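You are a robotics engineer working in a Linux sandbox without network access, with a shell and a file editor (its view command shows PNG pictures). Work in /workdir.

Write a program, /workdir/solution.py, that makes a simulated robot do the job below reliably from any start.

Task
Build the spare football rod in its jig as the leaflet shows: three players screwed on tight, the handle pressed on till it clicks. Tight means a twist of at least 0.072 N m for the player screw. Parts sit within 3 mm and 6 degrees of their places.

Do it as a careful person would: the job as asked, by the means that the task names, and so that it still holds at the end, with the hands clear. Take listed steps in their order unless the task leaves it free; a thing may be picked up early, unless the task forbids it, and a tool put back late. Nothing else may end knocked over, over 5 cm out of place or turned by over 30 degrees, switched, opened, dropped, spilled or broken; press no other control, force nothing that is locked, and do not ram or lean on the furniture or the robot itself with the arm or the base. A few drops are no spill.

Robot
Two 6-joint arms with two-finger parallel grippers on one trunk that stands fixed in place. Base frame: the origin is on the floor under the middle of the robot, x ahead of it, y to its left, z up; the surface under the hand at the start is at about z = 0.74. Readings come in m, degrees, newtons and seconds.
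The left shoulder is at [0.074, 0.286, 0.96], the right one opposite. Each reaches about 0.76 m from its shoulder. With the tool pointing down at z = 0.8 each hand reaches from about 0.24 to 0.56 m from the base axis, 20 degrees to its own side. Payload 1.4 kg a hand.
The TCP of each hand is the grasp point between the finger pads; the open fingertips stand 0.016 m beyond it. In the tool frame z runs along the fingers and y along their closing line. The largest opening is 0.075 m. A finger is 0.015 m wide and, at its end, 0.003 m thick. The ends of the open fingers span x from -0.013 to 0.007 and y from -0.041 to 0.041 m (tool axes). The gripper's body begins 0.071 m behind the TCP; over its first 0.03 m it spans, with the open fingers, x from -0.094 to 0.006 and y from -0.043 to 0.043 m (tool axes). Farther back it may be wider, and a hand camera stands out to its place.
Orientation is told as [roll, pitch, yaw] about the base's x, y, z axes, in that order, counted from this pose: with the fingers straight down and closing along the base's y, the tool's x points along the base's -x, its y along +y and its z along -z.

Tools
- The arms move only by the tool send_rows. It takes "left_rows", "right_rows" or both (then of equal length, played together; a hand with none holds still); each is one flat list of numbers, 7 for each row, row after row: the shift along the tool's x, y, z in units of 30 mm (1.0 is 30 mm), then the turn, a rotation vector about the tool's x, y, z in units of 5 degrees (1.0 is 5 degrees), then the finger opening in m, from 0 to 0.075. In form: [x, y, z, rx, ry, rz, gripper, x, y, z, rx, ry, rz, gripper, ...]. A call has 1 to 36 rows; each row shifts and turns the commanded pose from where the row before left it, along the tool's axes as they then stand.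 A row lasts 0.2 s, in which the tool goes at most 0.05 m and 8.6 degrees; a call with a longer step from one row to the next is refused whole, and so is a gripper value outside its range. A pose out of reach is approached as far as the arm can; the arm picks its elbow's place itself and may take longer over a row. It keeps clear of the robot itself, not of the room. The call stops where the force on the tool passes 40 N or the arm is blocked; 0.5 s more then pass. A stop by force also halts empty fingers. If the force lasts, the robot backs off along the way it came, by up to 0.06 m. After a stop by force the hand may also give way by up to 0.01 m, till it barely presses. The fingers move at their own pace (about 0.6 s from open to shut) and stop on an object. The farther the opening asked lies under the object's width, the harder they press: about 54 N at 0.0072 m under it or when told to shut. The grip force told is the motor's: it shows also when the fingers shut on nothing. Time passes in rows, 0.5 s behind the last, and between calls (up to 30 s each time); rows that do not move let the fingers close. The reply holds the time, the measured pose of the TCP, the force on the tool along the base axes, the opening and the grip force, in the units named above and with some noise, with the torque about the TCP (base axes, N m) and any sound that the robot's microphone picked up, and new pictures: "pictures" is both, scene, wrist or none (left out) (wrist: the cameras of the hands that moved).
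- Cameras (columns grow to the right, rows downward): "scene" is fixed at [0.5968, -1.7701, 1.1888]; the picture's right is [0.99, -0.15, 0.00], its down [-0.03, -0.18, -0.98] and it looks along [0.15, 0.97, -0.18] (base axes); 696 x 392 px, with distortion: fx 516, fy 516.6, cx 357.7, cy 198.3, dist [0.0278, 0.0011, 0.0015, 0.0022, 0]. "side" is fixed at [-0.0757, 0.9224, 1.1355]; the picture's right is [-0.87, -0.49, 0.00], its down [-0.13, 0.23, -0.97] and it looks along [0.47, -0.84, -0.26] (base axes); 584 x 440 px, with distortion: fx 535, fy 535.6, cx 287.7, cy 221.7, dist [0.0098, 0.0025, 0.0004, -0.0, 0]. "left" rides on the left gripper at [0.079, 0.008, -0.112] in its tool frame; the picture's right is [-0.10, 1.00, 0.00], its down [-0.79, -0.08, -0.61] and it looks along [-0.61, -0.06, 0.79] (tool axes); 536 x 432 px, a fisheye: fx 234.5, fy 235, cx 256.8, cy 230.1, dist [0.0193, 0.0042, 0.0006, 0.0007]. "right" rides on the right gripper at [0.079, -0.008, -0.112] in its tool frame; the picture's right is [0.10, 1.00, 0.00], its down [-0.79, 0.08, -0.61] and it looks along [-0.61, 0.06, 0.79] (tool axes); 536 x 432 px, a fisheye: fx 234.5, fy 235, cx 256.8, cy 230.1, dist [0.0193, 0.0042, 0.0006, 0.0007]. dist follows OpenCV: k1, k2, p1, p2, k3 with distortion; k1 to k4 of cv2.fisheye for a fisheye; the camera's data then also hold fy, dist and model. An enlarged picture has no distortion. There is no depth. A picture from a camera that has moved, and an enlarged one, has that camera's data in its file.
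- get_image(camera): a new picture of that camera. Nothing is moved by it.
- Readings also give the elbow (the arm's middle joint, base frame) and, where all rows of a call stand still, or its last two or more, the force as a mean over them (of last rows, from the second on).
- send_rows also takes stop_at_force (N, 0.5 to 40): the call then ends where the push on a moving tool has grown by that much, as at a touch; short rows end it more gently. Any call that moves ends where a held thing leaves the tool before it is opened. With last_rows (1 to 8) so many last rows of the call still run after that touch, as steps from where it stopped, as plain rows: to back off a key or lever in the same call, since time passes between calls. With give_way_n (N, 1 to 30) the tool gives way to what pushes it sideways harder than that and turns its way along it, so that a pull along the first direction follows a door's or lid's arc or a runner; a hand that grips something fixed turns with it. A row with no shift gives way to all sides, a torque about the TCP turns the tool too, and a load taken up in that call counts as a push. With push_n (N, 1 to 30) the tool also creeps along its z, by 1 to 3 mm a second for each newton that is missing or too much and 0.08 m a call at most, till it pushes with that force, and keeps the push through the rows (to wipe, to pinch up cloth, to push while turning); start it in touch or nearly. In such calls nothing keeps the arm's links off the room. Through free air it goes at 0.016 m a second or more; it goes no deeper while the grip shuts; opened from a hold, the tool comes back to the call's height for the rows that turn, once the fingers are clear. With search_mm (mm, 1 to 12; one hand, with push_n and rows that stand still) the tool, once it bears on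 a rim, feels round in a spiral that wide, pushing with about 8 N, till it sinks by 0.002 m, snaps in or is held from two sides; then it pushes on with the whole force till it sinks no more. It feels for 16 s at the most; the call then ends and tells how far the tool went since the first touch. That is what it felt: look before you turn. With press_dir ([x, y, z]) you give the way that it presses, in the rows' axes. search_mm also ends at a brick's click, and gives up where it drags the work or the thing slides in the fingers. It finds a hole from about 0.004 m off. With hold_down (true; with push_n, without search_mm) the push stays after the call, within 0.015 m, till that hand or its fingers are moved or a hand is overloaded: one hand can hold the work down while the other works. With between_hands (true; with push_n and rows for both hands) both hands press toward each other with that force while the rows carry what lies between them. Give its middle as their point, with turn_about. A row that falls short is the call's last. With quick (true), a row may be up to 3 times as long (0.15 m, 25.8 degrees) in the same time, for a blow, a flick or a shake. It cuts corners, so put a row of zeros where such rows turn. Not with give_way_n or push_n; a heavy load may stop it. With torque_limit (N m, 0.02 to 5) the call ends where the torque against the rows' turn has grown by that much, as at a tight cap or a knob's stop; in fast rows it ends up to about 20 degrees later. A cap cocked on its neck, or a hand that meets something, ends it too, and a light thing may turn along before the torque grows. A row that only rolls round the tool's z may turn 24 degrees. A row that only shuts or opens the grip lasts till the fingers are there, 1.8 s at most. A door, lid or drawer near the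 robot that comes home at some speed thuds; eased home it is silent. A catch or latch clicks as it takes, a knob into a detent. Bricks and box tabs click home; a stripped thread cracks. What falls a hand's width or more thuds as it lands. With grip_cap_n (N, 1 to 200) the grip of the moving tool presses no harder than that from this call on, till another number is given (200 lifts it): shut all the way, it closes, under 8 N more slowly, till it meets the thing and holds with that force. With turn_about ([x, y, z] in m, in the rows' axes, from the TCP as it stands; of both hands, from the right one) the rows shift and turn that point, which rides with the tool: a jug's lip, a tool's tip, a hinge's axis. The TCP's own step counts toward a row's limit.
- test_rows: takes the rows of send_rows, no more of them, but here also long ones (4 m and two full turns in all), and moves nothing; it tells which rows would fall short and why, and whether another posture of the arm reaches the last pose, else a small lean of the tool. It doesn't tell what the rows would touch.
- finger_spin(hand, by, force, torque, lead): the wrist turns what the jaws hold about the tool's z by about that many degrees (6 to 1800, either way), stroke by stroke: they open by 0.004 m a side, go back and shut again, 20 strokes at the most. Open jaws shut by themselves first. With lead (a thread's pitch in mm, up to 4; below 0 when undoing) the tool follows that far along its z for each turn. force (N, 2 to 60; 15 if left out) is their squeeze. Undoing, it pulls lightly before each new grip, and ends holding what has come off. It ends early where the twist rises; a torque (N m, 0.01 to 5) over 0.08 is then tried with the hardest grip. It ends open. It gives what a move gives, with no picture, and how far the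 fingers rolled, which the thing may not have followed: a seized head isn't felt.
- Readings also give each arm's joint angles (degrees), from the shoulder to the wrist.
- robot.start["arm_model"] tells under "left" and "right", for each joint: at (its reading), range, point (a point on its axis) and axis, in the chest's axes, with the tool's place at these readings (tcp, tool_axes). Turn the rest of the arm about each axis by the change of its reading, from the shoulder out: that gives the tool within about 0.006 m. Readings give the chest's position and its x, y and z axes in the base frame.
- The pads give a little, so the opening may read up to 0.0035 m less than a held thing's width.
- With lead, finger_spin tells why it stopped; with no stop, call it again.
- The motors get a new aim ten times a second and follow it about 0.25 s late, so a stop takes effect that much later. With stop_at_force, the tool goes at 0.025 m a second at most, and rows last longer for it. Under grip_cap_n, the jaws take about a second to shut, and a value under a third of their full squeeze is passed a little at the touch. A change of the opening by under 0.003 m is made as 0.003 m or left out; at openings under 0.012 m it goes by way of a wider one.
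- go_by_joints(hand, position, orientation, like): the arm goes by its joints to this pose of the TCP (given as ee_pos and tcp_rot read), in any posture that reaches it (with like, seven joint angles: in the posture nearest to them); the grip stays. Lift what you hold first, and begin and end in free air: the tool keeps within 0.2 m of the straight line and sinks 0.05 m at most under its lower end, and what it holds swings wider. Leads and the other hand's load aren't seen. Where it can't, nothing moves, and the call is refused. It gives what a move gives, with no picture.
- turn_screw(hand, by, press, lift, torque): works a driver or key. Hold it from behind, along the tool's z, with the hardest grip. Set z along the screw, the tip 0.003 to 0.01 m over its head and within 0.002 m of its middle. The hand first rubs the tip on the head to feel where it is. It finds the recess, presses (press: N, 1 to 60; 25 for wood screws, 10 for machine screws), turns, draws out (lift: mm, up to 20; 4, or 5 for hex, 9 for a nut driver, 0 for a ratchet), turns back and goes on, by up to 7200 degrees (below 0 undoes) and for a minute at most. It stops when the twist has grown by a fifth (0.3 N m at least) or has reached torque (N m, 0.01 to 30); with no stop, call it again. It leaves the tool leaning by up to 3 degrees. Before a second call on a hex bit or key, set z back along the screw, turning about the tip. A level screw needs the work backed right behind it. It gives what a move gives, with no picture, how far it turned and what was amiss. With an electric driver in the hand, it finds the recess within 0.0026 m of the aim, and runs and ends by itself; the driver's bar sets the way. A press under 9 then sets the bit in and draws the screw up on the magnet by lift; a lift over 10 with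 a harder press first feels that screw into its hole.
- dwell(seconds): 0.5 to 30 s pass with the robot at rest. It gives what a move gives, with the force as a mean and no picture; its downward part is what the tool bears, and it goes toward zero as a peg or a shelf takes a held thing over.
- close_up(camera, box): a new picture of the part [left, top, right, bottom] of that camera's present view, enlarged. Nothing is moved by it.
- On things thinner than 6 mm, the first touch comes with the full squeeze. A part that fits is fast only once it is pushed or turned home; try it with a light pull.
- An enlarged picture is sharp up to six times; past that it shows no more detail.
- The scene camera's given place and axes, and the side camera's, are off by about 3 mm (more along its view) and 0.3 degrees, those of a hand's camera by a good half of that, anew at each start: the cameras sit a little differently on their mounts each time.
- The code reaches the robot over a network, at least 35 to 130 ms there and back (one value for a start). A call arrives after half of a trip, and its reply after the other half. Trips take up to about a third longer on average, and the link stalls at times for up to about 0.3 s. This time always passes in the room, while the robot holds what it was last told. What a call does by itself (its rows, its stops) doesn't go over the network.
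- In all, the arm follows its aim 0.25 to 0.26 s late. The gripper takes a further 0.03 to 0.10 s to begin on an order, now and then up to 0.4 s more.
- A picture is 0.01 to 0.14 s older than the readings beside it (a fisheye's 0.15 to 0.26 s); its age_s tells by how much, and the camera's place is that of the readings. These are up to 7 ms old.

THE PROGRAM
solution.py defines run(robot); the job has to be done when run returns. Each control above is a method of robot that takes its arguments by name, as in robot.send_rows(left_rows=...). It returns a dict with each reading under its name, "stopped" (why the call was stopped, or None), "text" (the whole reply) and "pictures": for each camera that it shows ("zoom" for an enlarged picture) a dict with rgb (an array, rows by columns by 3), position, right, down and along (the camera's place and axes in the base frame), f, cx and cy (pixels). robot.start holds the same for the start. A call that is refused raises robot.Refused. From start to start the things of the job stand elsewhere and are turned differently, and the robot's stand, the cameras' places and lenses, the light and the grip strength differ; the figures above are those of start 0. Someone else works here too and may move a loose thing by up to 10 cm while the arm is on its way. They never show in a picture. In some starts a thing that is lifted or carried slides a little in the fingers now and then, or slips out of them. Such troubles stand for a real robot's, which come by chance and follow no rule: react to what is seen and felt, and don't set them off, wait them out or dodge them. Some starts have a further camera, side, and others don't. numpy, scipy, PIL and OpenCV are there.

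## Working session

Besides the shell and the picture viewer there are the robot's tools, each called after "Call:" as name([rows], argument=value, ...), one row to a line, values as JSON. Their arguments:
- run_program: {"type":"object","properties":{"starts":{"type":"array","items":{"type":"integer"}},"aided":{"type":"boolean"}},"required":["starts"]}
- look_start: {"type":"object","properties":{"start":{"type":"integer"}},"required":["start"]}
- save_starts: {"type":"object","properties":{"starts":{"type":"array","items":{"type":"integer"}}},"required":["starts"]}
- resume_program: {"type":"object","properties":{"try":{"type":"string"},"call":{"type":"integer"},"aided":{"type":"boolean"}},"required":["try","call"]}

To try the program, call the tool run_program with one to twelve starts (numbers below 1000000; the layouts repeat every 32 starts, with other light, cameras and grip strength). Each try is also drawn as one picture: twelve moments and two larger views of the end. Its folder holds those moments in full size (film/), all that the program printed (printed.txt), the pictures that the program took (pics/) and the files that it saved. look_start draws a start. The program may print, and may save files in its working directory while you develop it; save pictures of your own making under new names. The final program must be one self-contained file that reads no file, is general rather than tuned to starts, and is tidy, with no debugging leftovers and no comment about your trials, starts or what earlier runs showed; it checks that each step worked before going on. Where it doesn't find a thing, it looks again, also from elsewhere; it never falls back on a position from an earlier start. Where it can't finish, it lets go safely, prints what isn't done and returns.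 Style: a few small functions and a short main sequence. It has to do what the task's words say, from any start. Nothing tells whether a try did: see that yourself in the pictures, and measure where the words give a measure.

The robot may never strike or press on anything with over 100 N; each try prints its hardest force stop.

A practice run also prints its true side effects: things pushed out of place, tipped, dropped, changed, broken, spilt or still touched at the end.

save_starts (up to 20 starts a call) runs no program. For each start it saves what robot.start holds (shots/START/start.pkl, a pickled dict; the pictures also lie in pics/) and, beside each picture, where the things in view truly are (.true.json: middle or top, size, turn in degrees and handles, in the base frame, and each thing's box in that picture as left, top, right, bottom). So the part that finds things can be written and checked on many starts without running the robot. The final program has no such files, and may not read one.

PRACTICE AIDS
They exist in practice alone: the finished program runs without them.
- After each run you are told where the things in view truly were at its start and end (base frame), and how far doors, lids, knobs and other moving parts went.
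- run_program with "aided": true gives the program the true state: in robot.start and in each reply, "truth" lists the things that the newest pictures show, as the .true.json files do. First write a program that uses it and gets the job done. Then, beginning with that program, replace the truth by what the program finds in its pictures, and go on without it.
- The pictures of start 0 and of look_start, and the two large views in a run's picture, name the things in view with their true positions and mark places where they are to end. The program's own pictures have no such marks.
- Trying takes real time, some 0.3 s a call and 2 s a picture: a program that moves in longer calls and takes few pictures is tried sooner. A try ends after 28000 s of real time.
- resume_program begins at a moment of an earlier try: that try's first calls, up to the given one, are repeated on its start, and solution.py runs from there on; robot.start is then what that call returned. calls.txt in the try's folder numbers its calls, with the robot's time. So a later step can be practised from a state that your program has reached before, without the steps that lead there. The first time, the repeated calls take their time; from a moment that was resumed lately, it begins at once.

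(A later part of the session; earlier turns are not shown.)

```bash
cd /workdir && cat src/h_*.py src/i_*.py
```

```text
# ---------------------------------------------------------------- the halves and the rod

def astray(arm, half, goal):
    """How far a half's corners lie from their places; what the camera tells along its line of sight counts for less."""
    corners = np.array([(-70, 0, 0), (10, 15, 0), (10, -15, 0)]) * MM
    off, ray = apply(half.T, corners) - apply(goal, corners), unit(apply(goal, corners) - apply(arm.tool, CAMERA))
    return np.linalg.norm(off - 0.65 * ray * (off * ray).sum(1, keepdims=True), axis=1).max()


def is_seated(arm, half, goal, tolerance):
    return astray(arm, half, goal) < tolerance and np.degrees(np.arccos(min(half.T[2, 2], 1))) < 1.7


def nest_view(y):
    return round_about((-0.02, y, BOARD), 0.06)


def seat(bench, arm, goal):
    """Sets a held half down on its place again and again, each time with a better aim, till it sinks in."""
    half, miss = arm.held, np.zeros(6)
    bench.travel(arm, arm.joints(shift(z=HOVER) @ goal @ inv(arm.hold)))
    for n in range(17):
        bench.fix(arm, check_hold(bench, arm, np.vstack([around(half), nest_view(goal[1, 3])]), sliding(arm)))
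        note('seen', n, mm(inv(goal) @ half.T), 'astray %.1f' % (astray(arm, half, goal) * 1000))
        if is_seated(arm, half, goal, (1.5 + 0.04 * n) * MM):
            return
        aim = goal @ twist(-miss * FLAT) @ shift(z=(10 if n == 0 else max(-4 - n, -10)) * MM)
        miss += max(0.6 / (1 + n / 2), 0.3) * (arm.peck(aim, arm.hold, 23 * MM * Z) - miss)
    raise Trouble('it did not go in')


def place_half(bench, shape, y):
    arm, goal = fetch(bench, shape, shift(y=y)[None])
    half = arm.held
    seat(bench, arm, goal)
    let_go(arm, goal)
    view = arm.look(np.vstack([around(half), nest_view(y)]))
    bench.fix(arm, view)
    found = refine(bench, view, half, doubt(2, 2))
    note('END', mm(inv(goal) @ half.T), 'astray %.1f' % (astray(arm, half, goal) * 1000))
    if not found or not is_seated(arm, half, goal, 2.2 * MM):
        raise Trouble('it does not lie in its nest')
    half.T, half.placed = goal, True


def is_under(relief, thing):
    return relief.room(relief.wide, apply(thing.T, thing.skin()) + round_about(0, 0.012)[:, None] + 0.015 * Z).min() < -0.01


def clear_way(bench):
    """Moves the parts that lie where the rod's end will stand over them."""
    rod = Thing(ROD, ROD_HOME)
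    relief = Relief([rod])
    for shape, goals in ((FRONT, shift(y=np.array(NESTS))), (SCREW, screw_goals(NESTS[2], 45)), (HANDLE, handle_goals())):
        for thing in bench.loose(shape) * 3:
            if is_under(relief, thing):
                bench.busy = thing
                move(bench, thing, goals, [rod])


def take_rod(bench, rod, goal):
    """Takes the rod from its rest, or from where it lies; gives the arm."""
    if not refine(bench, bench.look_at(apply(rod.T, -0.23 * X), 0.22, 0.1), rod, doubt((5, 7, 1), (0.2, 0.2, 1))):
        raise Trouble('the rod is not where it was')
    cost, arm, n, *_ = plan(bench, rod, goal[None])
    if np.isinf(cost):
        raise Trouble('no grip was found for it')
    note('plan', arm, rod, n, goal, True, cost)
    take(bench, arm, rod, n)
    if rod.shape is RESTING_ROD:
        rod.shape = ROD
        bench.add(ROD_REST, rod.T)
    return arm


def lower_rod(bench, arm, goal):
    """Brings the held rod over the grooves, corrects its aim a few times and sets it down."""
    miss = np.zeros(6)
    for place in (shift(z=0.038 - arm.held.T[2, 3]) @ arm.held.T, shift(z=0.038) @ goal):
        arm.glide(place @ inv(arm.hold), step=0.008)
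    for n, height in enumerate((16, 12, 12, -1)):
        hold = arm.hold
        with contextlib.suppress(Trouble):
            bench.fix(arm, check_hold(bench, arm, nest_view(0), sliding(arm)))
        note('hold', mm(inv(hold) @ arm.hold))
        arm.hold = hold @ shift(x=(inv(hold) @ arm.hold)[0, 3])
        miss += 0.8 / (1 + n / 2) * (arm.peck(goal @ twist(-miss) @ shift(z=height * MM), arm.hold, 20 * MM * Z) - miss)
        note('peck', n, mm(inv(goal) @ arm.held.T), 'miss', (miss * 1000)[:3].round(1))


def lay_rod(bench):
    """Lays the rod in the grooves, a little short of the stop, and slides it home."""
    rod, goal = (bench.all(RESTING_ROD) + bench.all(ROD))[0], shift(y=-6 * MM) @ ROD_HOME
    arm = take_rod(bench, rod, goal)
    middle = apply(arm.hold, -30 * MM * X)
    arm.send([arm.aim] * 3, load=np.array([4.2 * Z, middle]))
    lower_rod(bench, arm, goal)
    for force, y in (((0, 0, -2), -6), ((0, 4, -1), -1), ((0, 10, -1), 2), ((0, 2, -1), 0.5)):
        arm.send([arm.joints(shift(y=y * MM) @ ROD_HOME @ inv(arm.hold))] * 5, load=np.array([force, middle]))
        note('push', force, mm(inv(ROD_HOME) @ rod.T))
    let_go(arm, ROD_HOME)
    found = refine(bench, bench.look_at(NESTS[1] * Y, 0.16, 0.06), rod, doubt((2, 0.3, 0.3), (4, 0.05, 0.05)))
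    note('END', mm(inv(ROD_HOME) @ rod.T))
    if not found or abs(rod.T[1, 3]) > 1.2 * MM or apart(rod.T, ROD_HOME)[1] > 12:
        raise Trouble('its holes do not stand over the nests')
    rod.T, rod.placed = ROD_HOME, True


# ---------------------------------------------------------------- the screws

FACE, HEAD, STEEP = 14 * MM, 2 * MM * X, 14
STANDOUT, PITCH, SNUG, TWIST = 4.32 * MM, 0.8 * MM, 88, 0.165


def screw_goals(y, swung=0):
    """A screw that stands with its tip at the mouth of a player's hole, turned this way and that; or before it is `swung`."""
    return shift(y=y, z=FACE + 31 * MM) @ turn(Z, np.arange(120, 241, 15.0)) @ turn(Y, 90 - swung)


def slant(arm):
    """How far a held screw points off the fingers, toward the camera."""
    return np.degrees(np.arctan2(arm.hold[0, 0], arm.hold[2, 0]))


def at_edge(arm, y, tilt, angle, gap=0):
    """The tool's pose in which the held screw, at this slant, touches the board's far edge."""
    lean, hands = np.radians(angle - tilt), hand_at(np.zeros(3), 0, tilt)
    out = np.where(lean > 0, 29 * np.sin(lean), 20 * np.tan(lean)) + 2.4 + gap
    return shift(BOARD_FAR[0] + out * MM, y, BOARD + np.minimum(29 * np.cos(np.maximum(lean, 0)) - 8, 19) * MM) @ pose(p=-apply(hands, [apply(arm.hold, HEAD)])[..., 0, :]) @ hands


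def swing(bench, arm, y):
    """Pushes a held screw against the board's far edge, so that it swings between the pads till it points along the fingers."""
    relief, screw = Relief(bench.but(arm.held)), arm.held
    ys, tilts = (a.ravel() for a in np.meshgrid(np.arange(-0.2, 0.26, 0.015), np.arange(20, 46, 5.0)))
    starts, ends = at_edge(arm, ys, tilts, slant(arm), 8), at_edge(arm, ys, tilts, STEEP)
    cost = sum(strain(arm, relief, tools, arm.width) for tools in (starts, ends)) + 10 * np.abs(ys - y) + np.abs(slant(arm) - tilts - 15) / 5
    cost += 50 * (relief.room(relief.easy, apply(starts @ arm.hold, screw.skin()) + round_about(0, 0.002)[:, None, None]).min(0) < 0)
    if cost.min() > 50:
        raise Trouble("no free place was found at the board's edge")
    start, end, miss = starts[cost.argmin()], ends[cost.argmin()], 3 * MM * X
    bench.travel(arm, arm.joints(shift(z=HOVER) @ start))
    bench.fix(arm, arm.look(round_about((-0.02, ys[cost.argmin()], BOARD), 0.12)))
    arm.glide(start, step=0.006)
    for _ in range(8):
        arm.glide(pose(p=-miss) @ end, step=0.004)
        head = apply(screw.T, HEAD)
        x, _, z = apply(inv(arm.tool), [BOARD_FAR[0] + 2.4 * MM, head[1], BOARD - MM]) - apply(arm.hold, HEAD)
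        note('swing', ((head - apply(end @ arm.hold, HEAD)) / MM).round(1), (miss / MM).round(1), np.degrees(np.arctan2(x, z)), arm.reply[arm.hand + '_force'])
        if np.degrees(np.arctan2(x, z)) < STEEP + 8:
            break
        miss += (4 * MM, 0, 0.7 * (head - apply(end @ arm.hold, HEAD))[2])
    pivot = pose(p=apply(arm.hold, HEAD))
    arm.hold = pivot @ turn(Y, np.degrees(np.arctan2(x, z)) - slant(arm)) @ inv(pivot) @ arm.hold
    arm.glide(shift(x=6 * MM) @ end, step=0.004)
    arm.rise(HOVER * Z)
    note('swung', slant(arm), place_text(arm.hold))


def player_seen(bench, arm, view, y, screw):
    """Where a player shows in the view, as against its nest. A front that has been pushed off its place has to be set again."""
    front, sure = min(bench.all(FRONT), key=lambda front: apart(front.T, shift(y=y))[0]), bench.fix(arm, view)
    T, share, _ = fit(view, FRONT, shift(y=y), doubt((1, 1 if screw.placed else 6, 0.5), (0.5, 0.5, 1)) * (1 if sure else 4), [screw])
    note('refine', view, front, T, share)
    if sure and not screw.placed and (share < 0.4 or abs(T[1, 3] - y) > 5 * MM):
        front.T, front.placed = T, False
        bench.done.discard((place_half, FRONT, y))
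        raise Trouble('the player is not in its nest')
    return T @ shift(y=-y) if share > 0.4 else np.eye(4)


def depth(arm, tip):
    return FACE - (arm.tool @ tip)[2, 3]


def sink(arm, tip, y):
    """Presses a screw that stands in a front's hole on through the rod. The front is loose on the rod:
    the screw draws it to and fro till their holes line up. Says whether it went through."""
    over = shift(y=y - (arm.tool @ tip)[1, 3], z=depth(arm, tip) - 13 * MM) @ arm.tool
    for sway in (0, 3, -3, 6, -6, 9, -9):
        arm.glide(shift(y=sway * MM) @ over, step=0.002)
        note('sway', sway, mm(shift(y=-y, z=-FACE) @ arm.tool @ tip))
        if depth(arm, tip) > 10 * MM:
            arm.glide(shift(z=-6 * MM) @ over, step=0.002)
            note('deep', mm(shift(y=-y, z=-FACE) @ arm.tool @ tip))
            break
    return depth(arm, tip) > 13 * MM


def check_screw(bench, arm, y, pivot):
    """Sees how the screw sits in the hand, in which it may have swung by some degrees; gives the view."""
    points = np.vstack([around(Thing(FRONT, shift(y=y))), arm.held.T[:3, 3]])
    view = check_hold(bench, arm, points, doubt((pivot / 3, 0.7, pivot / 6), (0.1, pivot, 2)))
    note('hold', '%.1f' % slant(arm), place_text(arm.hold))
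    return view


def enter(bench, arm, y):
    """Sets a held screw's tip down by its hole again and again, each time with a better aim, till it sinks in."""
    screw, mouth, miss, goals, touching = arm.held, shift(y=y, z=FACE), np.zeros(6), screw_goals(y), False
    cost = strain(arm, Relief(bench.but(screw)), shift(z=0.003) @ goals @ inv(arm.hold), arm.width) + np.abs(goals[:, 1, 2])
    goal = goals[cost.argmin()]
    bench.travel(arm, arm.joints(shift(z=0.015) @ goal @ inv(arm.hold)))
    for n in range(14):
        view = check_screw(bench, arm, y, 2 if n else 6)
        if not -8 < slant(arm) < 40:
            raise Trouble('it has swung in the fingers')
        off = player_seen(bench, arm, view, y, screw)
        point, eye = apply(inv(off), [apply(screw.T, 31 * MM * X), view.eye[:3, 3]])
        if touching:
            point += (point - eye) * (FACE - point[2]) / (point - eye)[2]
        tip = pose((arm.hold @ inv(goal))[:3, :3], apply(inv(arm.tool), point))
        aim = mouth @ twist(-miss * FLAT) @ shift(*bench.rng.normal(size=2) * n * 0.06 * MM, z=(3 if n == 0 else -6) * MM)
        note('tip', ((point - mouth[:3, 3]) / MM).round(1))
        miss += max(0.6 / (1 + n / 2), 0.3) * (arm.peck(aim, tip, 16 * MM * Z) - miss)
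        note('peck', n, mm(inv(mouth) @ arm.tool @ tip), 'miss', (miss * 1000)[:3].round(1))
        touching = n > 0 and depth(arm, tip) < 3 * MM
        if depth(arm, tip) > 3 * MM:
            before = slant(arm)
            if sink(arm, tip, y - (off @ mouth)[1, 3] + y):
                check_screw(bench, arm, y, 4)
                if abs(slant(arm) - before) < 12:
                    return
            arm.rise(15 * MM * Z, step=0.004)
    raise Trouble('it did not go in')


def head_height(bench, arm, screw, y):
    """Looks at an upright screw; gives how far its head stands over the player, or None if it does not show."""
    view = arm.look(np.vstack([around(Thing(FRONT, shift(y=y))), (0, y, 0.035)]))
    off = player_seen(bench, arm, view, y, screw)
    others = [Thing(shape, off @ T) for shape, T in ((FRONT, shift(y=y)), (BACK, shift(y=y)), (ROD, ROD_HOME))]
    for higher in (0, 6, 12, -5):
        guess = off @ shift(z=higher * MM) @ screw.T
        seen, share, _ = fit(view, SCREW, guess, doubt((2, 0.15, 0.15), (0.1, 0.5, 0.5)), others)
        note('refine', view, screw, seen, share)
        if share > 0.55:
            screw.T = inv(off) @ guess @ shift(x=(inv(guess) @ seen)[0, 3])
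            return screw.T[2, 3] - 4 * MM - FACE


def set_screw(bench, y):
    arm, _ = fetch(bench, SCREW, screw_goals(y, 45))
    screw = arm.held
    swing(bench, arm, y)
    enter(bench, arm, y)
    screw.placed, screw.turned = True, 0
    let_go(arm, shift(y=y, z=FACE + STANDOUT + 4 * MM) @ turn(Y, 90))
    gap = head_height(bench, arm, screw, y)
    note('END gap', gap)
    if gap is None:
        screw.T, screw.placed = shift(y=y, z=BOARD - TABLE) @ LOOKS[SCREW][0], False
        raise Trouble('no screw stands in the hole')


def on_head(y, gap, yaw, tilt):
    """The tool's pose with its fingertips round the head of a screw that stands so far out; the lower it is, the nearer their corners."""
    return hand_at((0, y, FACE + max(gap - MM, MM)), yaw, tilt) @ shift(x=-max(min(tilt / 6, 3.5) * MM - gap, 0))


def plan_stroke(bench, y):
    """The arm, the tilt and the headings, clockwise, of a long and upright stroke round a screw."""
    relief, yaws, best = Relief(bench.things), np.arange(150, -151, -5.0), []
    for arm, tilt in itertools.product(bench.arms, range(10, 41, 5)):
        q = np.array([arm.joints(on_head(y, gap, yaws, tilt)) for gap in (3 * MM, 25 * MM)])
        fine = (relief.admits(arm, q, 20 * MM, relief.tight - 0.02) & (spare(q) > 9)).all(0)
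        ends = np.flatnonzero(np.diff(np.r_[0, fine, 0])).reshape(-1, 2)
        best += [(np.log(min(b - a, 31)) - tilt / 30, arm, tilt, yaws[a + max(b - a - 31, 0) // 2:b][:31]) for a, b in ends]
    if not best:
        raise Trouble('no hand can turn it')
    return max(best, key=lambda b: b[0])[1:]


def stroke(arm, way, hard, torque):
    """Grips a screw's head and turns it along a way. Gives the degrees that it has followed, and whether its twist reached the torque."""
    arm.grip(0 if hard else 5.5 * MM)
    start, stop = arm.tool, ''
    if not 6 * MM < arm.width < 10 * MM:
        return 0, False
    try:
        arm.follow(arm.joints(way), torque_limit=torque)
    except Trouble as trouble:
        stop = str(trouble)
        if 'torque' not in stop and 'left the tool' not in stop:
            raise
    return apart(start, arm.tool)[1] * (0.5 if 'left the tool' in stop else 1), 'torque' in stop


def tighten(bench, y):
    """Turns a screw in by its head, stroke by stroke, till it lies on the player and has twice borne the twist.
    Once it should be tight by the count of its turns, the strokes are short, so as to spare the thread."""
    screw, borne = min(bench.all(SCREW), key=lambda screw: abs(screw.T[1, 3] - y)), 0
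    arm, tilt, yaws = plan_stroke(bench, y)
    bench.travel(arm, arm.joints(on_head(y, 0.025, yaws[0], tilt)))
    arm.wide, gap = 20 * MM, screw.T[2, 3] - 4 * MM - FACE
    arm.grip(arm.wide)
    for _ in range(40):
        seen = head_height(bench, arm, screw, y)
        gap += 0 if seen is None else 0.6 * (seen - gap)
        screw.T[2, 3] = FACE + 4 * MM + gap
        due = STANDOUT / PITCH * 360 + SNUG - screw.turned
        part, torque = yaws[:max(int(due / 5), 5) + 1], float(np.clip(TWIST + 0.0006 * due, 0.1, TWIST))
        arm.land(on_head(y, gap, yaws[0], tilt), 1.2 * MM)
        turned, tight = stroke(arm, on_head(y, gap, part[1:], tilt), due < 5 * len(yaws) + SNUG or gap < 0.4 * MM, torque)
        note('STROKE', arm.hand, tilt, yaws[0], part[-1], 'gap %.2f' % (gap * 1000), seen, arm.width, arm.reply[arm.hand + '_grip_force'], torque, tight, round(screw.turned + turned), arm.heard)
        screw.turned += turned
        gap, borne = max(gap - turned / 360 * PITCH, 0), (borne + 1) * tight
        if borne >= (2 if due < turned + 30 and gap < 2 * MM else 4):
            return let_go(arm)
        arm.grip(arm.wide)
        back = yaws[np.argmin(apart(on_head(y, gap, yaws, tilt), arm.tool)[1])::-2]
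        arm.follow(arm.joints(shift(z=0.012) @ on_head(y, gap, np.r_[back, yaws[0]], tilt)))
    raise Trouble('it did not get tight')


# ---------------------------------------------------------------- the handle

HANDLE_HOME, RUN, FLEX = shift(y=-335 * MM) @ turn(Z, 90), 45 * MM, 0.55 * MM


def handle_goals():
    """The handle just before the rod's end, on one or another of its flats."""
    return HANDLE_HOME @ shift(x=-RUN - 4 * MM) @ turn(X, np.array([0, 45, -45.0]))


def sight(bench, arm):
    """Sees how the handle sits in the hand and where the rod's end is; gives the view."""
    points = np.vstack([round_about(-0.275 * Y, 0.012), apply(arm.held.T, round_about(0.04 * X, 0.02))])
    view = check_hold(bench, arm, points, doubt((2, 0.5, 1.5), (1, 2, 1)))
    arm.fix(view, [arm.held], ROD_END)
    return view


def line_up(bench, arm, goal):
    miss = np.zeros(6)
    for n in range(10):
        sight(bench, arm)
        mouth = apply(inv(goal) @ arm.held.T, 0.05 * X)
        note('line', n, mm(inv(goal) @ arm.held.T), (mouth / MM).round(1), place_text(arm.hold))
        if n > 1 and np.linalg.norm(mouth[1:]) < 0.9 * MM:
            return
        miss += max(0.7 / (1 + n / 2), 0.3) * (arm.peck(goal @ twist(-miss), arm.hold, 20 * MM * Z) - miss)


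def push(arm, home, along, force):
    """Aims the held handle at a place along the rod, with a force; gives how far it has truly come."""
    aim = arm.joints(shift(z=0.5 * MM) @ home @ shift(x=along + FLEX * force) @ inv(arm.hold))
    arm.send(np.linspace(arm.aim, aim, 5)[1:], load=np.array([force * Y, arm.hold[:3, 3]]))
    note('PUSH', force, mm(inv(home) @ arm.held.T), arm.reply[arm.hand + '_force'], arm.heard)
    return (inv(home) @ arm.held.T)[0, 3] - FLEX * force


def slide_on(arm, home):
    """Pushes the handle along the rod, harder where it sticks, till it clicks; says whether it did."""
    along, force, arm.heard = -RUN - 4 * MM, 0, ''
    while force <= (8 if along < 10 * MM - RUN else 30):
        before, along = along, push(arm, home, min(along + 3 * MM, 2 * MM), force)
        if 'snap' in arm.heard:
            break
        force = force + 2 if along - before < 1.5 * MM else max(force - 2, 2)
    push(arm, home, along, 0)
    return 'snap' in arm.heard


def press_handle(bench):
    arm, goal = fetch(bench, HANDLE, handle_goals())
    handle, home = arm.held, goal @ shift(x=RUN + 4 * MM)
    bench.travel(arm, arm.joints(shift(z=0.02) @ goal @ inv(arm.hold)))
    if shows_bore(bench, sight(bench, arm), handle, handle.T) is False:
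        raise Trouble('its closed end faces the rod')
    for _ in range(4):
        line_up(bench, arm, goal)
        if slide_on(arm, home):
            sight(bench, arm)
            note('END', mm(inv(home) @ handle.T))
            handle.placed = True
            return let_go(arm, home)
        arm.glide(goal @ inv(arm.hold), step=0.004)
    raise Trouble('it did not click')


# ---------------------------------------------------------------- the job

PLAYERS = (('left', NESTS[0]), ('right', NESTS[2]), ('middle', NESTS[1]))
STEPS = {(calibrate,): 'finding the jig', (survey,): 'finding the parts',
         **{(place_half, BACK, y): 'the %s back half' % name for name, y in PLAYERS},
         (clear_way,): 'making way for the rod', (lay_rod,): 'the rod',
         **{(place_half, FRONT, y): 'the %s front half' % name for name, y in PLAYERS},
         **{(set_screw, y): 'setting the %s screw' % name for name, y in PLAYERS},
         **{(tighten, y): 'tightening the %s screw' % name for name, y in PLAYERS},
         (press_handle,): 'the handle'}


def attempt(bench, name, step, *arguments):
    """Tries a step; says whether it worked."""
    note('step', bench, name)
    try:
        step(bench, *arguments)
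    except Trouble as trouble:
        print('%s: %s' % (name, trouble))
        note('TROUBLE', name, trouble)
        return False
    return True


def withdraw(bench):
    free_hands(bench)
    for arm in bench.arms:
        bench.park(arm)


def work(bench):
    """Goes on with the first step that is not done, till all are done or one has failed too often; gives the rest."""
    failures = collections.Counter()
    while True:
        undone = [step for step in STEPS if step not in bench.done]
        if not undone or failures[undone[0]] == 8:
            return [STEPS[step] for step in undone]
        if attempt(bench, STEPS[undone[0]], *undone[0]):
            bench.done.add(undone[0])
            continue
        failures[undone[0]] += 1
        if bench.busy:
            bench.busy.troubles += 1
        if not any(attempt(bench, 'freeing the hands', free_hands) for _ in range(4)):
            return [STEPS[step] for step in STEPS if step not in bench.done]


def run(robot):
    bench = Bench(robot)
    undone = work(bench)
    any(attempt(bench, 'taking the hands clear', withdraw) for _ in range(3))
    print('Not done: %s.' % ', '.join(undone) if undone else 'The rod is built.')
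```

```bash
cd /workdir && cat dev/hooks.py; echo ------; cat dev/tools.py; echo -----; cat dev/h.py; cat n.sh; cat mkstate.py
```

```text
# ---- dev hooks
import pickle, warnings, traceback; warnings.simplefilter("ignore")
np.set_printoptions(precision=2, suppress=True, linewidth=200)
LOG, MOVES, CTX, STATES = [], [], {}, {}
def mm(T):
    d = untwist(T); return np.r_[d[:3] * 1000, np.degrees(d[3:])].round(1)
def dump():
    pickle.dump(LOG, open('log.pkl', 'wb')); pickle.dump(MOVES, open('moves.pkl', 'wb')); pickle.dump(STATES, open('states.pkl', 'wb'))
_send = Arm.send
def send_logged(self, aims, *a, **k):
    q0, aim0 = self.q, self.aim
    try:
        return _send(self, aims, *a, **k)
    finally:
        MOVES.append(dict(n=CTX['robot'].n, hand=self.hand, q0=q0, aim0=aim0, aims=np.atleast_2d(aims), q=self.q, aim=self.aim, force=self.reply[self.hand + '_force'], torque=self.reply[self.hand + '_torque'], told=self.told, tool=self.tool, width=self.width, clock=self.reply['clock']))
Arm.send = send_logged
class Spy:
    def __init__(self, robot):
        self._r, self.start, self.Refused, self.truth, self.n, self.pics = robot, robot.start, robot.Refused, robot.start.get('truth'), 0, 0
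    def __getattr__(self, name):
        def call(**k):
            self.n += 1
            r = getattr(self._r, name)(**k)
            self.pics += len(r.get('pictures') or ())
            if r.get('truth'): self.truth = r['truth']
            if r.get('heard'): say('HEARD', r['heard'])
            if r.get('stopped') and 'torque' not in r['stopped']: say('STOPPED', r['stopped'])
            return r
        return call
NAMES = {JIG: 'jig', BACK: 'back', FRONT: 'front', HANDLE: 'handle', ROD: 'rod', RESTING_ROD: 'rrod', SCREW: 'screw', SCREW_BLOCK: 'sblock', TOOL_BLOCK: 'tblock', SCREWDRIVER: 'driver', ROD_REST: 'rest', LEAFLET: 'leaflet', UNSEEN: 'unseen', ROD_END: 'end'}
NOTES = open('notes.txt', 'w')
def say(*a):
    print('[%d]' % CTX['robot'].n, *a, file=NOTES, flush=True)
def place_text(T):
    return '(%.1f %.1f %.1f | %.1f %.1f %.1f)' % (*(T[:3, 3] * 1000), *Rotation.from_matrix(T[:3, :3]).as_euler('xyz', degrees=True))
def note(tag, *a):
    if tag in ('fix', 'refine', 'near'):
        view, thing, T, share = a
        if not hasattr(view, 'number'): view.number = len(LOG) - 1
        LOG[view.number]['items'].append((tag, NAMES.get(thing.shape, 'jig'), view.eye, thing.T, T, share))
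        say('v%d' % view.number, tag, NAMES.get(thing.shape), '%.2f' % share, place_text(T), 'moved', mm(inv(thing.T) @ T))
    elif tag == 'plan':
        arm, thing, n, place, direct, cost = a; g = GRIPS[thing.shape]
        say('PLAN %.1f' % cost, arm.hand, NAMES[thing.shape], place_text(thing.T), 'grip', place_text(g.poses[n] @ inv(pose(DOWN))), round(g.openings[n], 4), 'to', place_text(place), direct)
    elif tag == 'grip':
        arm, thing, grip = a
        say('grip off', mm(inv(thing.T @ grip) @ arm.tool), 'q', arm.q.round(0))
    elif tag == 'step':
        bench, name = a; names = list(STEPS.values())
        if name in names:
            k = names.index(name); again = sum(1 for key in STATES if key % 100 == k)
            say('STEP', k + 100 * again, name, 'clock', bench.arms[0].reply['clock'], bench.arms[1].reply['clock']); save_state(bench, k + 100 * again); dump()
            if k == 2 and not again:
                for t in bench.things: say('  ', NAMES[t.shape], place_text(t.T))
            if k == CTX.get('until'): raise SystemExit
    else:
        say(tag, *a)
_look = Arm.look
def look_logged(self, *a, **k):
    view = _look(self, *a, **k); view.number = len(LOG)
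    LOG.append(dict(lens={k: v for k, v in view.lens.items() if k != 'rgb'}, pic=self.robot.pics - 1, eye=view.eye, free=cv2.imencode('.png', view.free)[1], items=[], truth=self.robot.truth, n=self.robot.n, tool=self.tool, hand=self.hand, width=self.width, q=self.q))
    return view
Arm.look = look_logged
def save_state(bench, k):
    arms = []
    for a in bench.arms:
        d = {k: v for k, v in a.__dict__.items() if k not in ('robot', 'reply', 'held')}; d['lens'] = {k: v for k, v in a.lens.items() if k != 'rgb'}
        d['held'] = bench.things.index(a.held) if a.held else None; arms.append(d)
    STATES[k] = pickle.dumps(dict(things=[(NAMES[t.shape], t.T, t.placed) for t in bench.things], arms=arms, n=CTX['robot'].n, k=k, sides=bench.sides, done=[list(STEPS).index(s) for s in bench.done], more=[(t.troubles, t.shunned) for t in bench.things]))
def restore(robot, state):
    s = pickle.loads(state); shapes = {v: k for k, v in NAMES.items()}
    bench = Bench.__new__(Bench); bench.unseen = bench.busy = None; bench.arms = []; bench.things = []; bench.sides = s['sides']; bench.rng = np.random.default_rng(0); bench.surveys = 1; bench.doubtful = []
    for n, T, placed in s['things']:
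        bench.add(shapes[n], T).placed = placed; bench.things[-1].turned = 0
        if n == 'unseen': bench.unseen = bench.things[-1]
    bench.jig = bench.things[0]; bench.done = {list(STEPS)[k] for k in s.get('done', range(s['k']))}
    for t, m in zip(bench.things, s.get('more', ())): t.troubles, t.shunned = m
    for d in s['arms']:
        a = Arm.__new__(Arm); a.__dict__.update(d); a.robot = robot; a.reply = robot.start; a.lens = dict(a.lens, rgb=np.zeros((432, 536, 3))); bench.arms.append(a)
        a.held = None if a.held is None else bench.things[a.held]
    return bench, s
_run = run
def run(robot):
    robot = CTX['robot'] = Spy(robot)
    try:
        if 'STATE' in globals():
            bench, s = restore(robot, STATE); robot.n = s['n']
            if 'experiment' in globals():
                return experiment(bench)
            undone = work(bench)
            attempt(bench, 'taking the hands clear', withdraw); print('undone', undone[:1])
        else:
            _run(robot)
    except SystemExit:
        pass
    except Exception:
        say(traceback.format_exc()); print(traceback.format_exc()[-600:])
    finally:
        dump()
------
import pickle, glob, sys
from PIL import Image
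np.set_printoptions(precision=3, suppress=True, linewidth=200)
def draw(view, items, scale=1, text=''):
    im = cv2.resize(view.lens['rgb'], None, fx=scale, fy=scale, interpolation=cv2.INTER_CUBIC)
    im[cv2.resize(view.free, im.shape[1::-1], interpolation=cv2.INTER_NEAREST) == 0, 2] //= 2
    for it in items:
        P, uv, n, tone = outline(view, *it)
        for u, t in zip(uv, tone):
            cv2.circle(im, tuple(int(x) for x in ((u + 0.5) * scale - 0.5) * 16), 12, (255, 0, 0) if t.any() else (0, 255, 0), -1, cv2.LINE_AA, 4)
    cv2.putText(im, text, (5, 18), 0, 0.55, (255, 255, 0), 2)
    return im
def sheet(ims, out, cols=2, scale=1):
    if scale != 1: ims = [cv2.resize(i, None, fx=scale, fy=scale, interpolation=cv2.INTER_AREA) for i in ims]
    h = max(i.shape[0] for i in ims); w = max(i.shape[1] for i in ims)
    M = np.zeros((h * ((len(ims) + cols - 1) // cols), w * cols, 3), np.uint8)
    for k, i in enumerate(ims): M[k // cols * h:k // cols * h + i.shape[0], k % cols * w:k % cols * w + i.shape[1]] = i
    Image.fromarray(M).save(out)
def mm(T):
    d = untwist(T); return np.r_[d[:3] * 1000, np.degrees(d[3:])].round(1)
COL = [(200,0,0),(0,150,0),(0,0,220),(200,140,0),(160,0,160),(0,160,160),(0,0,0)]
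def plot(series, title='', size=(430, 300), xs=None):
    im = np.full((size[1], size[0], 3), 255, np.uint8)
    lo = min(np.nanmin(s) for s in series); hi = max(np.nanmax(s) for s in series) + 1e-9
    xs = xs if xs is not None else [np.arange(len(s)) for s in series]
    x0 = min(np.min(x) for x in xs); x1 = max(np.max(x) for x in xs) + 1e-9
    f = lambda x, y: np.c_[40 + (np.asarray(x) - x0) / (x1 - x0) * (size[0] - 50), size[1] - 15 - (np.asarray(y) - lo) / (hi - lo) * (size[1] - 35)].astype(np.int32)
    for v in np.linspace(lo, hi, 6):
        p = f([x0, x1], [v, v]); cv2.line(im, tuple(map(int, p[0])), tuple(map(int, p[1])), (220,) * 3); cv2.putText(im, '%.2f' % v, (0, int(p[0, 1])), 0, 0.35, (0, 0, 0))
    for k, (x, s) in enumerate(zip(xs, series)):
        cv2.polylines(im, [f(x, s)], False, COL[k % 7], 1, cv2.LINE_AA)
    cv2.putText(im, title + '  x:%.1f..%.1f' % (x0, x1), (60, 12), 0, 0.45, (0, 0, 0)); return im
def load(run, numbers=None):
    out = pickle.load(open(f'/workdir/runs/{run}/log.pkl', 'rb'))
    pics = sorted((p for p in glob.glob(f'/workdir/runs/{run}/pics/*.png') if '/000_' not in p), key=lambda p: int(p.split('/')[-1].split('_')[0]))
    if out and 'pic' in out[-1] and 0 < len(pics) - out[-1]['pic'] - 1 < 3 and len(open(f'/workdir/runs/{run}/notes.txt').readline().split('STEP 0')) == 1: pics = pics[len(pics) - out[-1]['pic'] - 1:]
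    for k, r in enumerate(out):
        if numbers is not None and k not in numbers: continue
        if 'pic' in r:
            r['lens']['rgb'] = np.array(Image.open(pics[r['pic']]).convert('RGB'))
            v = View(r['lens'], r['eye']); v.free = cv2.imdecode(r['free'], 0)
        else:
            v = View(r['lens'], r['eye']); v.free = np.unpackbits(r['free'])[:v.free.size].reshape(v.free.shape)
        r['view'] = v
    return out
def bundle(make, par, free, obs, rounds=4):
    """obs: [view, T, others]"""
    for it in range(rounds):
        shape = make(par); H = np.zeros((len(free),) * 2); g = np.zeros(len(free)); ss = nn = 0
        shapes = [make({**par, k: par[k] + 1e-6}) for k in free]
        for o in obs:
            o[1], share, _ = fit(o[0], shape, o[1], doubt(3, 3), o[2], rough=False)
            if share < 0.35: continue
            P, uv, n, tone = outline(o[0], shape, o[1], o[2])
            off, st = peaks(o[0], uv, n, tone, 5)
            w = st * np.exp(-0.5 * (off / (2.5 if it < rounds / 2 else 1.2)) ** 2); w /= w.sum(1, keepdims=True) + .15
            r = (w * off).sum(1) / (w.sum(1) + 1e-9); w = w.sum(1)
            Jp = np.einsum('ni,nij->nj', n, motion(o[0], o[1], P, uv))
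            us = [outline(o[0], s, o[1], o[2])[1] for s in shapes]
            if any(len(u) != len(uv) for u in us): print('skip'); continue
            Js = np.stack([((u - uv) * n).sum(1) / 1e-6 for u in us], 1)
            A = Jp.T * w @ Jp + np.eye(6); B = Jp.T * w @ Js
            H += Js.T * w @ Js - B.T @ np.linalg.solve(A, B)
            g += Js.T * w @ r - B.T @ np.linalg.solve(A, Jp.T * w @ r)
            ss += (w * r * r).sum(); nn += w.sum()
        d = np.linalg.solve(H + np.eye(len(free)) * 3, g)
        for k, v in zip(free, d): par[k] += float(np.clip(v, -1, 1))
    print('rms %.2f' % np.sqrt(ss / nn), {k: round(par[k], 2) for k in free})
def truths(L):
    """name -> list of (xy in jig frame, yaw)"""
    th = {}
    for r in L:
        for t in (r.get('truth') or []):
            if 'size' in t: th[(t['name'], tuple(t['centre']))] = t
    o = np.array([t['centre'] for t in th.values() if t['name'] == 'screw block'][0][:2]) + (.061, .33)
    out = {}
    for t in th.values(): out.setdefault(t['name'], []).append((np.array(t['centre'][:2]) - o, t['yaw']))
    return out
def note(*a): pass
SHAPES = dict(jig=JIG, back=BACK, front=FRONT, handle=HANDLE, rod=ROD, rrod=RESTING_ROD, screw=SCREW, sblock=SCREW_BLOCK, tblock=TOOL_BLOCK, driver=SCREWDRIVER, rest=ROD_REST, leaflet=LEAFLET, end=ROD_END)
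def show(run, numbers, out='/tmp/a.png', cols=3, scale=1, bare=False):
    L = load(run, numbers); ims = []
    for k in numbers:
        r = L[k]; last = {}
        for tag, name, eye, T0, T, share in r['items']: last[name] = (SHAPES[name], r['eye'] @ inv(eye) @ T, share)
        ims.append(draw(r['view'], [] if bare else [x[:2] for x in last.values()], 1, 'v%d ' % k + ' '.join('%s %.2f' % (n, x[2]) for n, x in last.items())))
    sheet(ims, out, cols, scale)
class _R: pass
def offline(n):
    rb = _R(); rb.start = pickle.load(open(f'/workdir/shots/{n}/start.pkl', 'rb')); b = Bench(rb)
    things, errors = pickle.load(open(f'/workdir/dev/lay{n}.pkl', 'rb'))
    b.things = [Thing(SHAPES[k], T) for k, T in things]
    for a, e in zip(b.arms, errors): a.error = e
    return b
def state(run, k):
    """The bench as it was before step k of a run."""
    s = pickle.loads(pickle.load(open(f'/workdir/runs/{run}/states.pkl', 'rb'))[k])
    bench = Bench.__new__(Bench); bench.unseen = bench.busy = None; bench.arms = []; bench.things = []; bench.sides = s['sides']; bench.rng = np.random.default_rng(0); bench.surveys = 1; bench.doubtful = []
    shapes = dict(SHAPES, unseen=UNSEEN)
    for n, T, placed in s['things']:
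        bench.add(shapes[n], T).placed = placed
        if n == 'unseen': bench.unseen = bench.things[-1]
    bench.jig = bench.things[0]
    for d in s['arms']:
        a = Arm.__new__(Arm); a.__dict__.update(d); a.held = None; bench.arms.append(a)
    return bench
def fake(bench):
    def follow(self, way, *a, **k): self.q = self.aim = np.atleast_2d(way)[-1]; print('  move', self.hand, len(way), self.q.round())
    Arm.follow = follow; Arm.look = lambda self, *a: None; Bench.fix = lambda *a: None
def timeline(run, names=None, tol=0.0015):
    """Prints when the truth of a thing changes (jig frame, mm)."""
    L = pickle.load(open(f'/workdir/runs/{run}/log.pkl', 'rb')); seen = []; o = None
    for r in L:
        for t in r.get('truth') or []:
            if t['name'] == 'screw block' and o is None: o = np.array(t['centre'][:2]) + (.06, .33)
    for k, r in enumerate(L):
        for t in r.get('truth') or []:
            if 'centre' not in t or (names and not any(n in t['name'] for n in names)): continue
            c = np.r_[np.array(t['centre'][:2]) - o, t['centre'][2] - 0.784]
            if not any(n == t['name'] and np.abs(c - p).max() < tol for n, p in seen):
                seen.append((t['name'], c)); print('v%d [%d]' % (k, r['n']), t['name'], (c * 1000).round(0), t.get('yaw'), {a: b for a, b in t.items() if a not in ('name', 'centre', 'yaw', 'size', 'box', 'top', 'boxes')} or '')
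def survey_views(run):
    """The views of a run's first survey, with the eyes that the jig fixes gave; and the truths."""
    L0 = pickle.load(open(f'/workdir/runs/{run}/log.pkl', 'rb')); n1 = pickle.loads(pickle.load(open(f'/workdir/runs/{run}/states.pkl', 'rb'))[1])['n']
    ks = [k for k, r in enumerate(L0) if r['n'] > n1][:14]; L = load(run, ks)
    for k in ks:
        for tag, name, eye, T0, T, share in L[k]['items']:
            if tag == 'fix' and share >= .55: L[k]['view'].eye = inv(T) @ eye
    return [L[k]['view'] for k in ks], truths(L0[:ks[-1]])
-----
exec(open('/tmp/core.py').read()); exec(open('/workdir/dev/tools.py').read())
#!/bin/bash
# n.sh RUN FROM TO [grep -v pattern]: notes between two call numbers
awk -v a=$2 -v b=$3 '{n=substr($1,2)+0; if(n>=a && n<=b) print}' /workdir/runs/$1/notes.txt | grep -v "${4:-fix jig}" | cut -c1-${W:-140}
import sys,base64,pickle
run,k=sys.argv[1],int(sys.argv[2])
s=pickle.load(open(f'/workdir/runs/{run}/states.pkl','rb'))[k]
until=f'CTX["until"] = {sys.argv[3]}\n' if len(sys.argv)>3 else ''
open('/workdir/dev/state.py','w').write('\nimport base64\nSTATE = base64.b64decode(%r)\n'%base64.b64encode(s)+until)
print('call',pickle.loads(s)['n'])
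```

```bash
cd /workdir && ls runs | tail -16; for s in 2 5 6 7 8 9 10 11 32 33 35 36; do echo "== $s"; grep -E "TROUBLE|STOPPED" runs/038_start$s/notes.txt | cut -c1-150; done
```

```text
036_start1
036_start3
036_start4
037_start4
038_start10
038_start11
038_start2
038_start32
038_start33
038_start35
038_start36
038_start5
038_start6
038_start7
038_start8
038_start9
== 2
[95] TROUBLE the left back half no clear way was found
[273] TROUBLE the rod the hand does not get down to it
[771] STOPPED stopped in row 22 (left hand): the held thing left the tool; the commanded pose is now the measured one
[772] TROUBLE tightening the left screw the arm was stopped: stopped in row 22 (left hand): the held thing left the tool; the commanded pose is now th
[1193] STOPPED stopped in row 24 (left hand): the held thing left the tool; the commanded pose is now the measured one
[1194] TROUBLE tightening the middle screw the arm was stopped: stopped in row 24 (left hand): the held thing left the tool; the commanded pose is now
[1248] STOPPED stopped in row 30 (left hand): the held thing left the tool; the commanded pose is now the measured one
[1249] TROUBLE tightening the middle screw the arm was stopped: stopped in row 30 (left hand): the held thing left the tool; the commanded pose is now
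== 5
[206] TROUBLE making way for the rod it has moved
[218] TROUBLE making way for the rod it has moved
[230] TROUBLE making way for the rod it has moved
[243] TROUBLE making way for the rod it has moved
== 6
[519] TROUBLE setting the left screw it did not go in
[596] TROUBLE setting the left screw it did not go in
[1405] STOPPED stopped in row 17 (left hand): the held thing left the tool; the commanded pose is now the measured one
[1406] TROUBLE tightening the middle screw the arm was stopped: stopped in row 17 (left hand): the held thing left the tool; the commanded pose is now
== 7
[102] TROUBLE the left back half it is not where it was
[622] TROUBLE setting the middle screw the fingers did not shut on it
[1037] STOPPED stopped in row 15 (right hand): the held thing left the tool; the commanded pose is now the measured one
[1038] TROUBLE tightening the right screw the arm was stopped: stopped in row 15 (right hand): the held thing left the tool; the commanded pose is now
== 8
== 9
[217] TROUBLE the right back half it did not go in
== 10
[799] STOPPED stopped in row 14 (right hand): the force on the tool passed its limit at 61 N (the readings are from after the stop); the commanded pos
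[800] TROUBLE tightening the right screw the arm was stopped: stopped in row 14 (right hand): the force on the tool passed its limit at 61 N (the read
[868] STOPPED stopped in row 17 (right hand): the force on the tool passed its limit at 46 N (the readings are from after the stop); the commanded pos
[869] TROUBLE tightening the right screw the arm was stopped: stopped in row 17 (right hand): the force on the tool passed its limit at 46 N (the read
[917] STOPPED stopped in row 20 (right hand): the held thing left the tool; the commanded pose is now the measured one
[918] TROUBLE tightening the right screw the arm was stopped: stopped in row 20 (right hand): the held thing left the tool; the commanded pose is now 
[1140] STOPPED stopped in row 8 (left hand): the held thing left the tool; the commanded pose is now the measured one
[1141] TROUBLE tightening the middle screw the arm was stopped: stopped in row 8 (left hand): the held thing left the tool; the commanded pose is now 
== 11
[576] TROUBLE setting the middle screw the fingers did not shut on it
[1080] STOPPED stopped in row 23 (left hand): the held thing left the tool; the commanded pose is now the measured one
[1081] TROUBLE tightening the middle screw the arm was stopped: stopped in row 23 (left hand): the held thing left the tool; the commanded pose is now
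[1102] STOPPED stopped in row 7 (left hand): the held thing left the tool; the commanded pose is now the measured one
[1103] TROUBLE tightening the middle screw the arm was stopped: stopped in row 7 (left hand): the held thing left the tool; the commanded pose is now 
[1121] STOPPED stopped in row 28 (left hand): the held thing left the tool; the commanded pose is now the measured one
[1122] TROUBLE tightening the middle screw the arm was stopped: stopped in row 28 (left hand): the held thing left the tool; the commanded pose is now
== 32
[578] TROUBLE setting the middle screw no clear way was found
[621] TROUBLE setting the middle screw no clear way was found
[661] TROUBLE setting the middle screw no clear way was found
== 33
[540] TROUBLE setting the right screw no clear way was found
[624] TROUBLE setting the right screw a pose is out of reach
[1061] STOPPED stopped in row 18 (left hand): the held thing left the tool; the commanded pose is now the measured one
[1062] TROUBLE tightening the right screw the arm was stopped: stopped in row 18 (left hand): the held thing left the tool; the commanded pose is now 
== 35
[620] TROUBLE setting the middle screw it did not go in
[1002] STOPPED stopped in row 6 (right hand): the held thing left the tool; the commanded pose is now the measured one
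[1003] TROUBLE tightening the right screw the arm was stopped: stopped in row 6 (right hand): the held thing left the tool; the commanded pose is now 
== 36
[138] TROUBLE the right back half it is not where it was
```

```bash
cd /workdir && W=170 ./n.sh 038_start32 530 680 "fix jig" | head -90
```

```text
[531] swung 10.500558875650597 (-4.0 0.0 9.9 | -180.0 -79.5 -0.0)
[534] v110 refine screw 0.86 (-0.3 -191.2 60.4 | -12.8 88.6 167.3) moved [-0.4  0.4  0.7 -0.  -1.5 -0. ]
[534] hold 12.0 (-3.4 -0.4 9.4 | 179.9 -78.0 0.1)
[534] v110 refine front 0.83 (-0.1 -190.1 -0.2 | 0.0 0.1 -0.2) moved [-0.1 -0.1 -0.2  0.   0.1 -0.2]
[534] tip [-1.1 -2.2 15.9]
[535] peck 0 [-0.8  0.5  4.7  0.1  0.1  0.2] miss [-0.5  0.3  1. ]
[536] v111 refine screw 0.93 (-0.8 -189.9 49.2 | -57.4 89.2 122.8) moved [ 0.3  0.2  0.1  0.  -0.3 -0.6]
[536] hold 12.3 (-3.2 -0.6 9.7 | 177.3 -77.7 2.7)
[536] v111 refine front 0.89 (0.4 -190.1 -0.5 | 0.1 -0.4 -0.1) moved [ 0.4 -0.1 -0.5  0.1 -0.4 -0.1]
[536] tip [-1.5  1.5  4.6]
[537] peck 1 [ 0.3  0.9  1.3  0.5  0.2 -0.1] miss [-0.3  0.6  3.5]
[538] v112 refine screw 0.94 (0.7 -189.5 46.0 | -67.4 89.7 112.5) moved [-0.2 -0.   0.   0.   0.   0.3]
[538] hold 12.2 (-3.2 -0.5 9.5 | 178.6 -77.8 1.4)
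[538] v112 refine front 0.90 (0.5 -190.2 -0.8 | 0.2 -0.5 -0.2) moved [ 0.5 -0.2 -0.8  0.2 -0.5 -0.2]
[538] tip [1.6 1.2 0. ]
[540] peck 2 [-0.  -0.  -4.9  0.1  0.2 -0.1] miss [-0.3  0.7  2.8]
[541] sway 0 [ -1.6  -0.8 -13.4  -0.    0.5  -0.1]
[542] deep [ -1.1  -0.8 -18.8  -0.    0.4  -0.1]
[543] v113 refine screw 0.92 (-1.9 -191.0 26.7 | -20.7 84.5 159.2) moved [ 0.7  0.2 -0.2  0.  -4.8 -2. ]
[543] hold 17.1 (-3.3 -0.8 10.2 | 172.5 -72.8 7.8)
[547] v114 refine front 0.86 (0.3 -189.1 -0.5 | 0.0 -0.3 0.8) moved [ 0.3  0.9 -0.5  0.  -0.3  0.8]
[547] v114 refine screw 0.87 (0.2 -189.3 21.8 | -10.4 89.7 -9.7) moved [ 0.4  0.7  0.2 -0.8 -0.3 -0. ]
[547] END gap 0.004315659544440067
[547] STEP 12 setting the middle screw clock 781.6 849.2
[550] v115 near screw 0.84 (-138.3 -269.5 -39.2 | 0.0 4.4 152.0) moved [ 0.4  0.1  0.   0.3  0.  -4. ]
[550] v115 refine sblock 1.00 (-61.0 -328.9 -24.7 | -0.0 0.0 -0.0) moved [ 0.5  3.1  0.  -0.   0.   0.2]
[550] PLAN 3.0 right screw (-138.3 -269.5 -39.2 | 0.0 4.4 152.0) grip (4.2 -0.0 12.4 | 0.0 14.3 180.0) 0.021 to (0.0 0.0 45.0 | 0.0 45.0 180.0) True
[554] v116 near screw 0.91 (-137.8 -270.0 -39.2 | 0.0 4.4 152.0) moved [-0.7  0.2 -0.1  0.   0.   0. ]
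[557] v117 near screw 0.90 (-137.8 -270.5 -39.2 | 0.0 4.4 152.0) moved [-0.2  0.4 -0.   0.   0.   0. ]
[558] grip off [ 0.5  0.1  0.1 -0.2  0.2  0.1] q [  7.  38. 111.  37.   5.  33.]
[559] width 0.0076
[568] swing [ 9.2 -1.4  3.9] [3. 0. 0.] 40.24093387233367 [5.8, 1.7, -1.8]
[569] swing [ 7.5 -0.8  3.9] [7.  0.  2.7] 36.81554715404149 [4.2, 0.7, -1.7]
[570] swing [ 5.7 -0.8  4. ] [11.   0.   5.5] 33.42791295328395 [3.4, -0.2, -0.2]
[571] swing [ 3.2 -0.6  4.4] [15.   0.   8.2] 28.95305710721443 [7.0, 1.6, -1.0]
[572] swing [ 1.1 -0.1  3.5] [19.   0.  11.3] 24.51497791415637 [4.0, -1.4, 1.7]
[573] swing [0.6 0.3 3.5] [23.   0.  13.8] 23.752454041008217 [5.9, 1.9, -0.3]
[574] swing [-3.3  0.6  1.7] [27.   0.  16.2] 14.734851321581681 [7.8, 3.5, -0.8]
[578] swung 14.734851321581681 (-6.3 0.0 9.4 | -180.0 -75.3 -0.0)
[578] TROUBLE setting the middle screw no clear way was found
[587] STEP 112 setting the middle screw clock 781.6 904.7
[591] v119 near screw 0.89 (-159.0 -14.9 -39.2 | 0.0 4.3 -26.0) moved [-4.  -5.1 -0.3 -0.3 -0.   4. ]
[591] PLAN 3.1 right screw (-159.0 -14.9 -39.2 | 0.0 4.3 -26.0) grip (4.2 -0.0 12.4 | 0.0 14.3 180.0) 0.021 to (0.0 0.0 45.0 | 0.0 45.0 180.0) True
[595] v120 near screw 0.88 (-160.0 -12.4 -39.2 | 0.0 4.3 -26.0) moved [-2.   1.8 -0.2  0.   0.  -0. ]
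[598] v121 near screw 0.89 (-159.5 -12.4 -39.2 | 0.0 4.3 -26.0) moved [0.4 0.2 0.  0.  0.  0. ]
[599] grip off [-0.2  0.4 -3.3  0.2  0.3  0. ] q [ 61.  46.  94.  36. -11. -95.]
[600] width 0.0076
[611] swing [10.6 -1.3  5.3] [3. 0. 0.] 44.31088055975206 [7.7, 3.5, -2.3]
[612] swing [ 9.6 -0.7  4.8] [7.  0.  3.7] 42.5989319447126 [7.5, 2.7, -1.9]
[613] swing [ 7.8 -0.5  4.5] [11.   0.   7.1] 38.731199460806714 [6.5, 1.1, -1.4]
[614] swing [ 5.7 -0.1  4.1] [15.   0.  10.3] 34.25249984206051 [6.4, 1.6, -0.5]
[615] swing [4.3 0.4 3.3] [19.   0.  13.1] 31.18885822893629 [8.0, 1.9, -1.9]
[616] swing [0.8 0.9 2.8] [23.   0.  15.4] 23.642316268474538 [5.2, 0.9, -0.8]
[617] swing [-2.9  1.4  1.5] [27.   0.  17.4] 15.400580425135686 [5.8, 2.4, -1.0]
[621] swung 15.400580425135686 (-5.0 0.0 9.6 | -180.0 -74.6 -0.0)
[621] TROUBLE setting the middle screw no clear way was found
[630] STEP 212 setting the middle screw clock 781.6 974.5
[633] v123 near screw 0.81 (-129.9 -33.1 -39.2 | 0.0 4.3 -96.0) moved [  5.4  17.2   0.4   2.7   0.  -35.9]
[633] PLAN 4.5 right screw (-129.9 -33.1 -39.2 | 0.0 4.3 -96.0) grip (5.7 -0.0 12.1 | 0.0 9.4 180.0) 0.021 to (0.0 0.0 45.0 | 0.0 45.0 165.0) True
[637] v124 near screw 0.88 (-130.0 -30.0 -39.2 | 0.0 4.3 -92.0) moved [-3.  -0.4 -0.2 -0.3  0.   4. ]
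[640] v125 near screw 0.88 (-130.5 -29.5 -39.2 | 0.0 4.3 -92.0) moved [-0.5 -0.5 -0.   0.   0.   0. ]
[641] grip off [-0.4  0.5 -2.5 -0.2 -0.3  0.3] q [ 51.  59.  69.  54.  -4. -39.]
[642] width 0.0076
[651] swing [10.6 -2.8  6.2] [3. 0. 0.] 44.62960984870153 [7.9, 3.6, -2.5]
[652] swing [ 8.9 -2.1  5.2] [7.  0.  4.3] 40.92645478471289 [7.3, 1.6, -1.2]
[653] swing [ 8.5 -2.   5. ] [11.  0.  8.] 40.515849655548024 [5.6, 0.5, -1.3]
[654] swing [ 6.6 -1.6  4.6] [15.   0.  11.5] 36.78349318572069 [8.0, 2.7, 0.0]
[655] swing [ 5.4 -0.8  2.9] [19.   0.  14.7] 33.82797388571995 [6.1, 0.1, 1.9]
[656] swing [ 1.6 -0.4  2.7] [23.   0.  16.7] 25.454215092703627 [9.0, 2.7, -1.2]
[657] swing [-0.6 -0.   0.6] [27.   0.  18.6] 18.906578113372195 [3.1, -2.3, 2.6]
[661] swung 18.9065781133722 (-5.5 0.0 9.6 | -180.0 -71.1 -0.0)
[661] TROUBLE setting the middle screw no clear way was found
[670] STEP 312 setting the middle screw clock 781.6 1038.5
```

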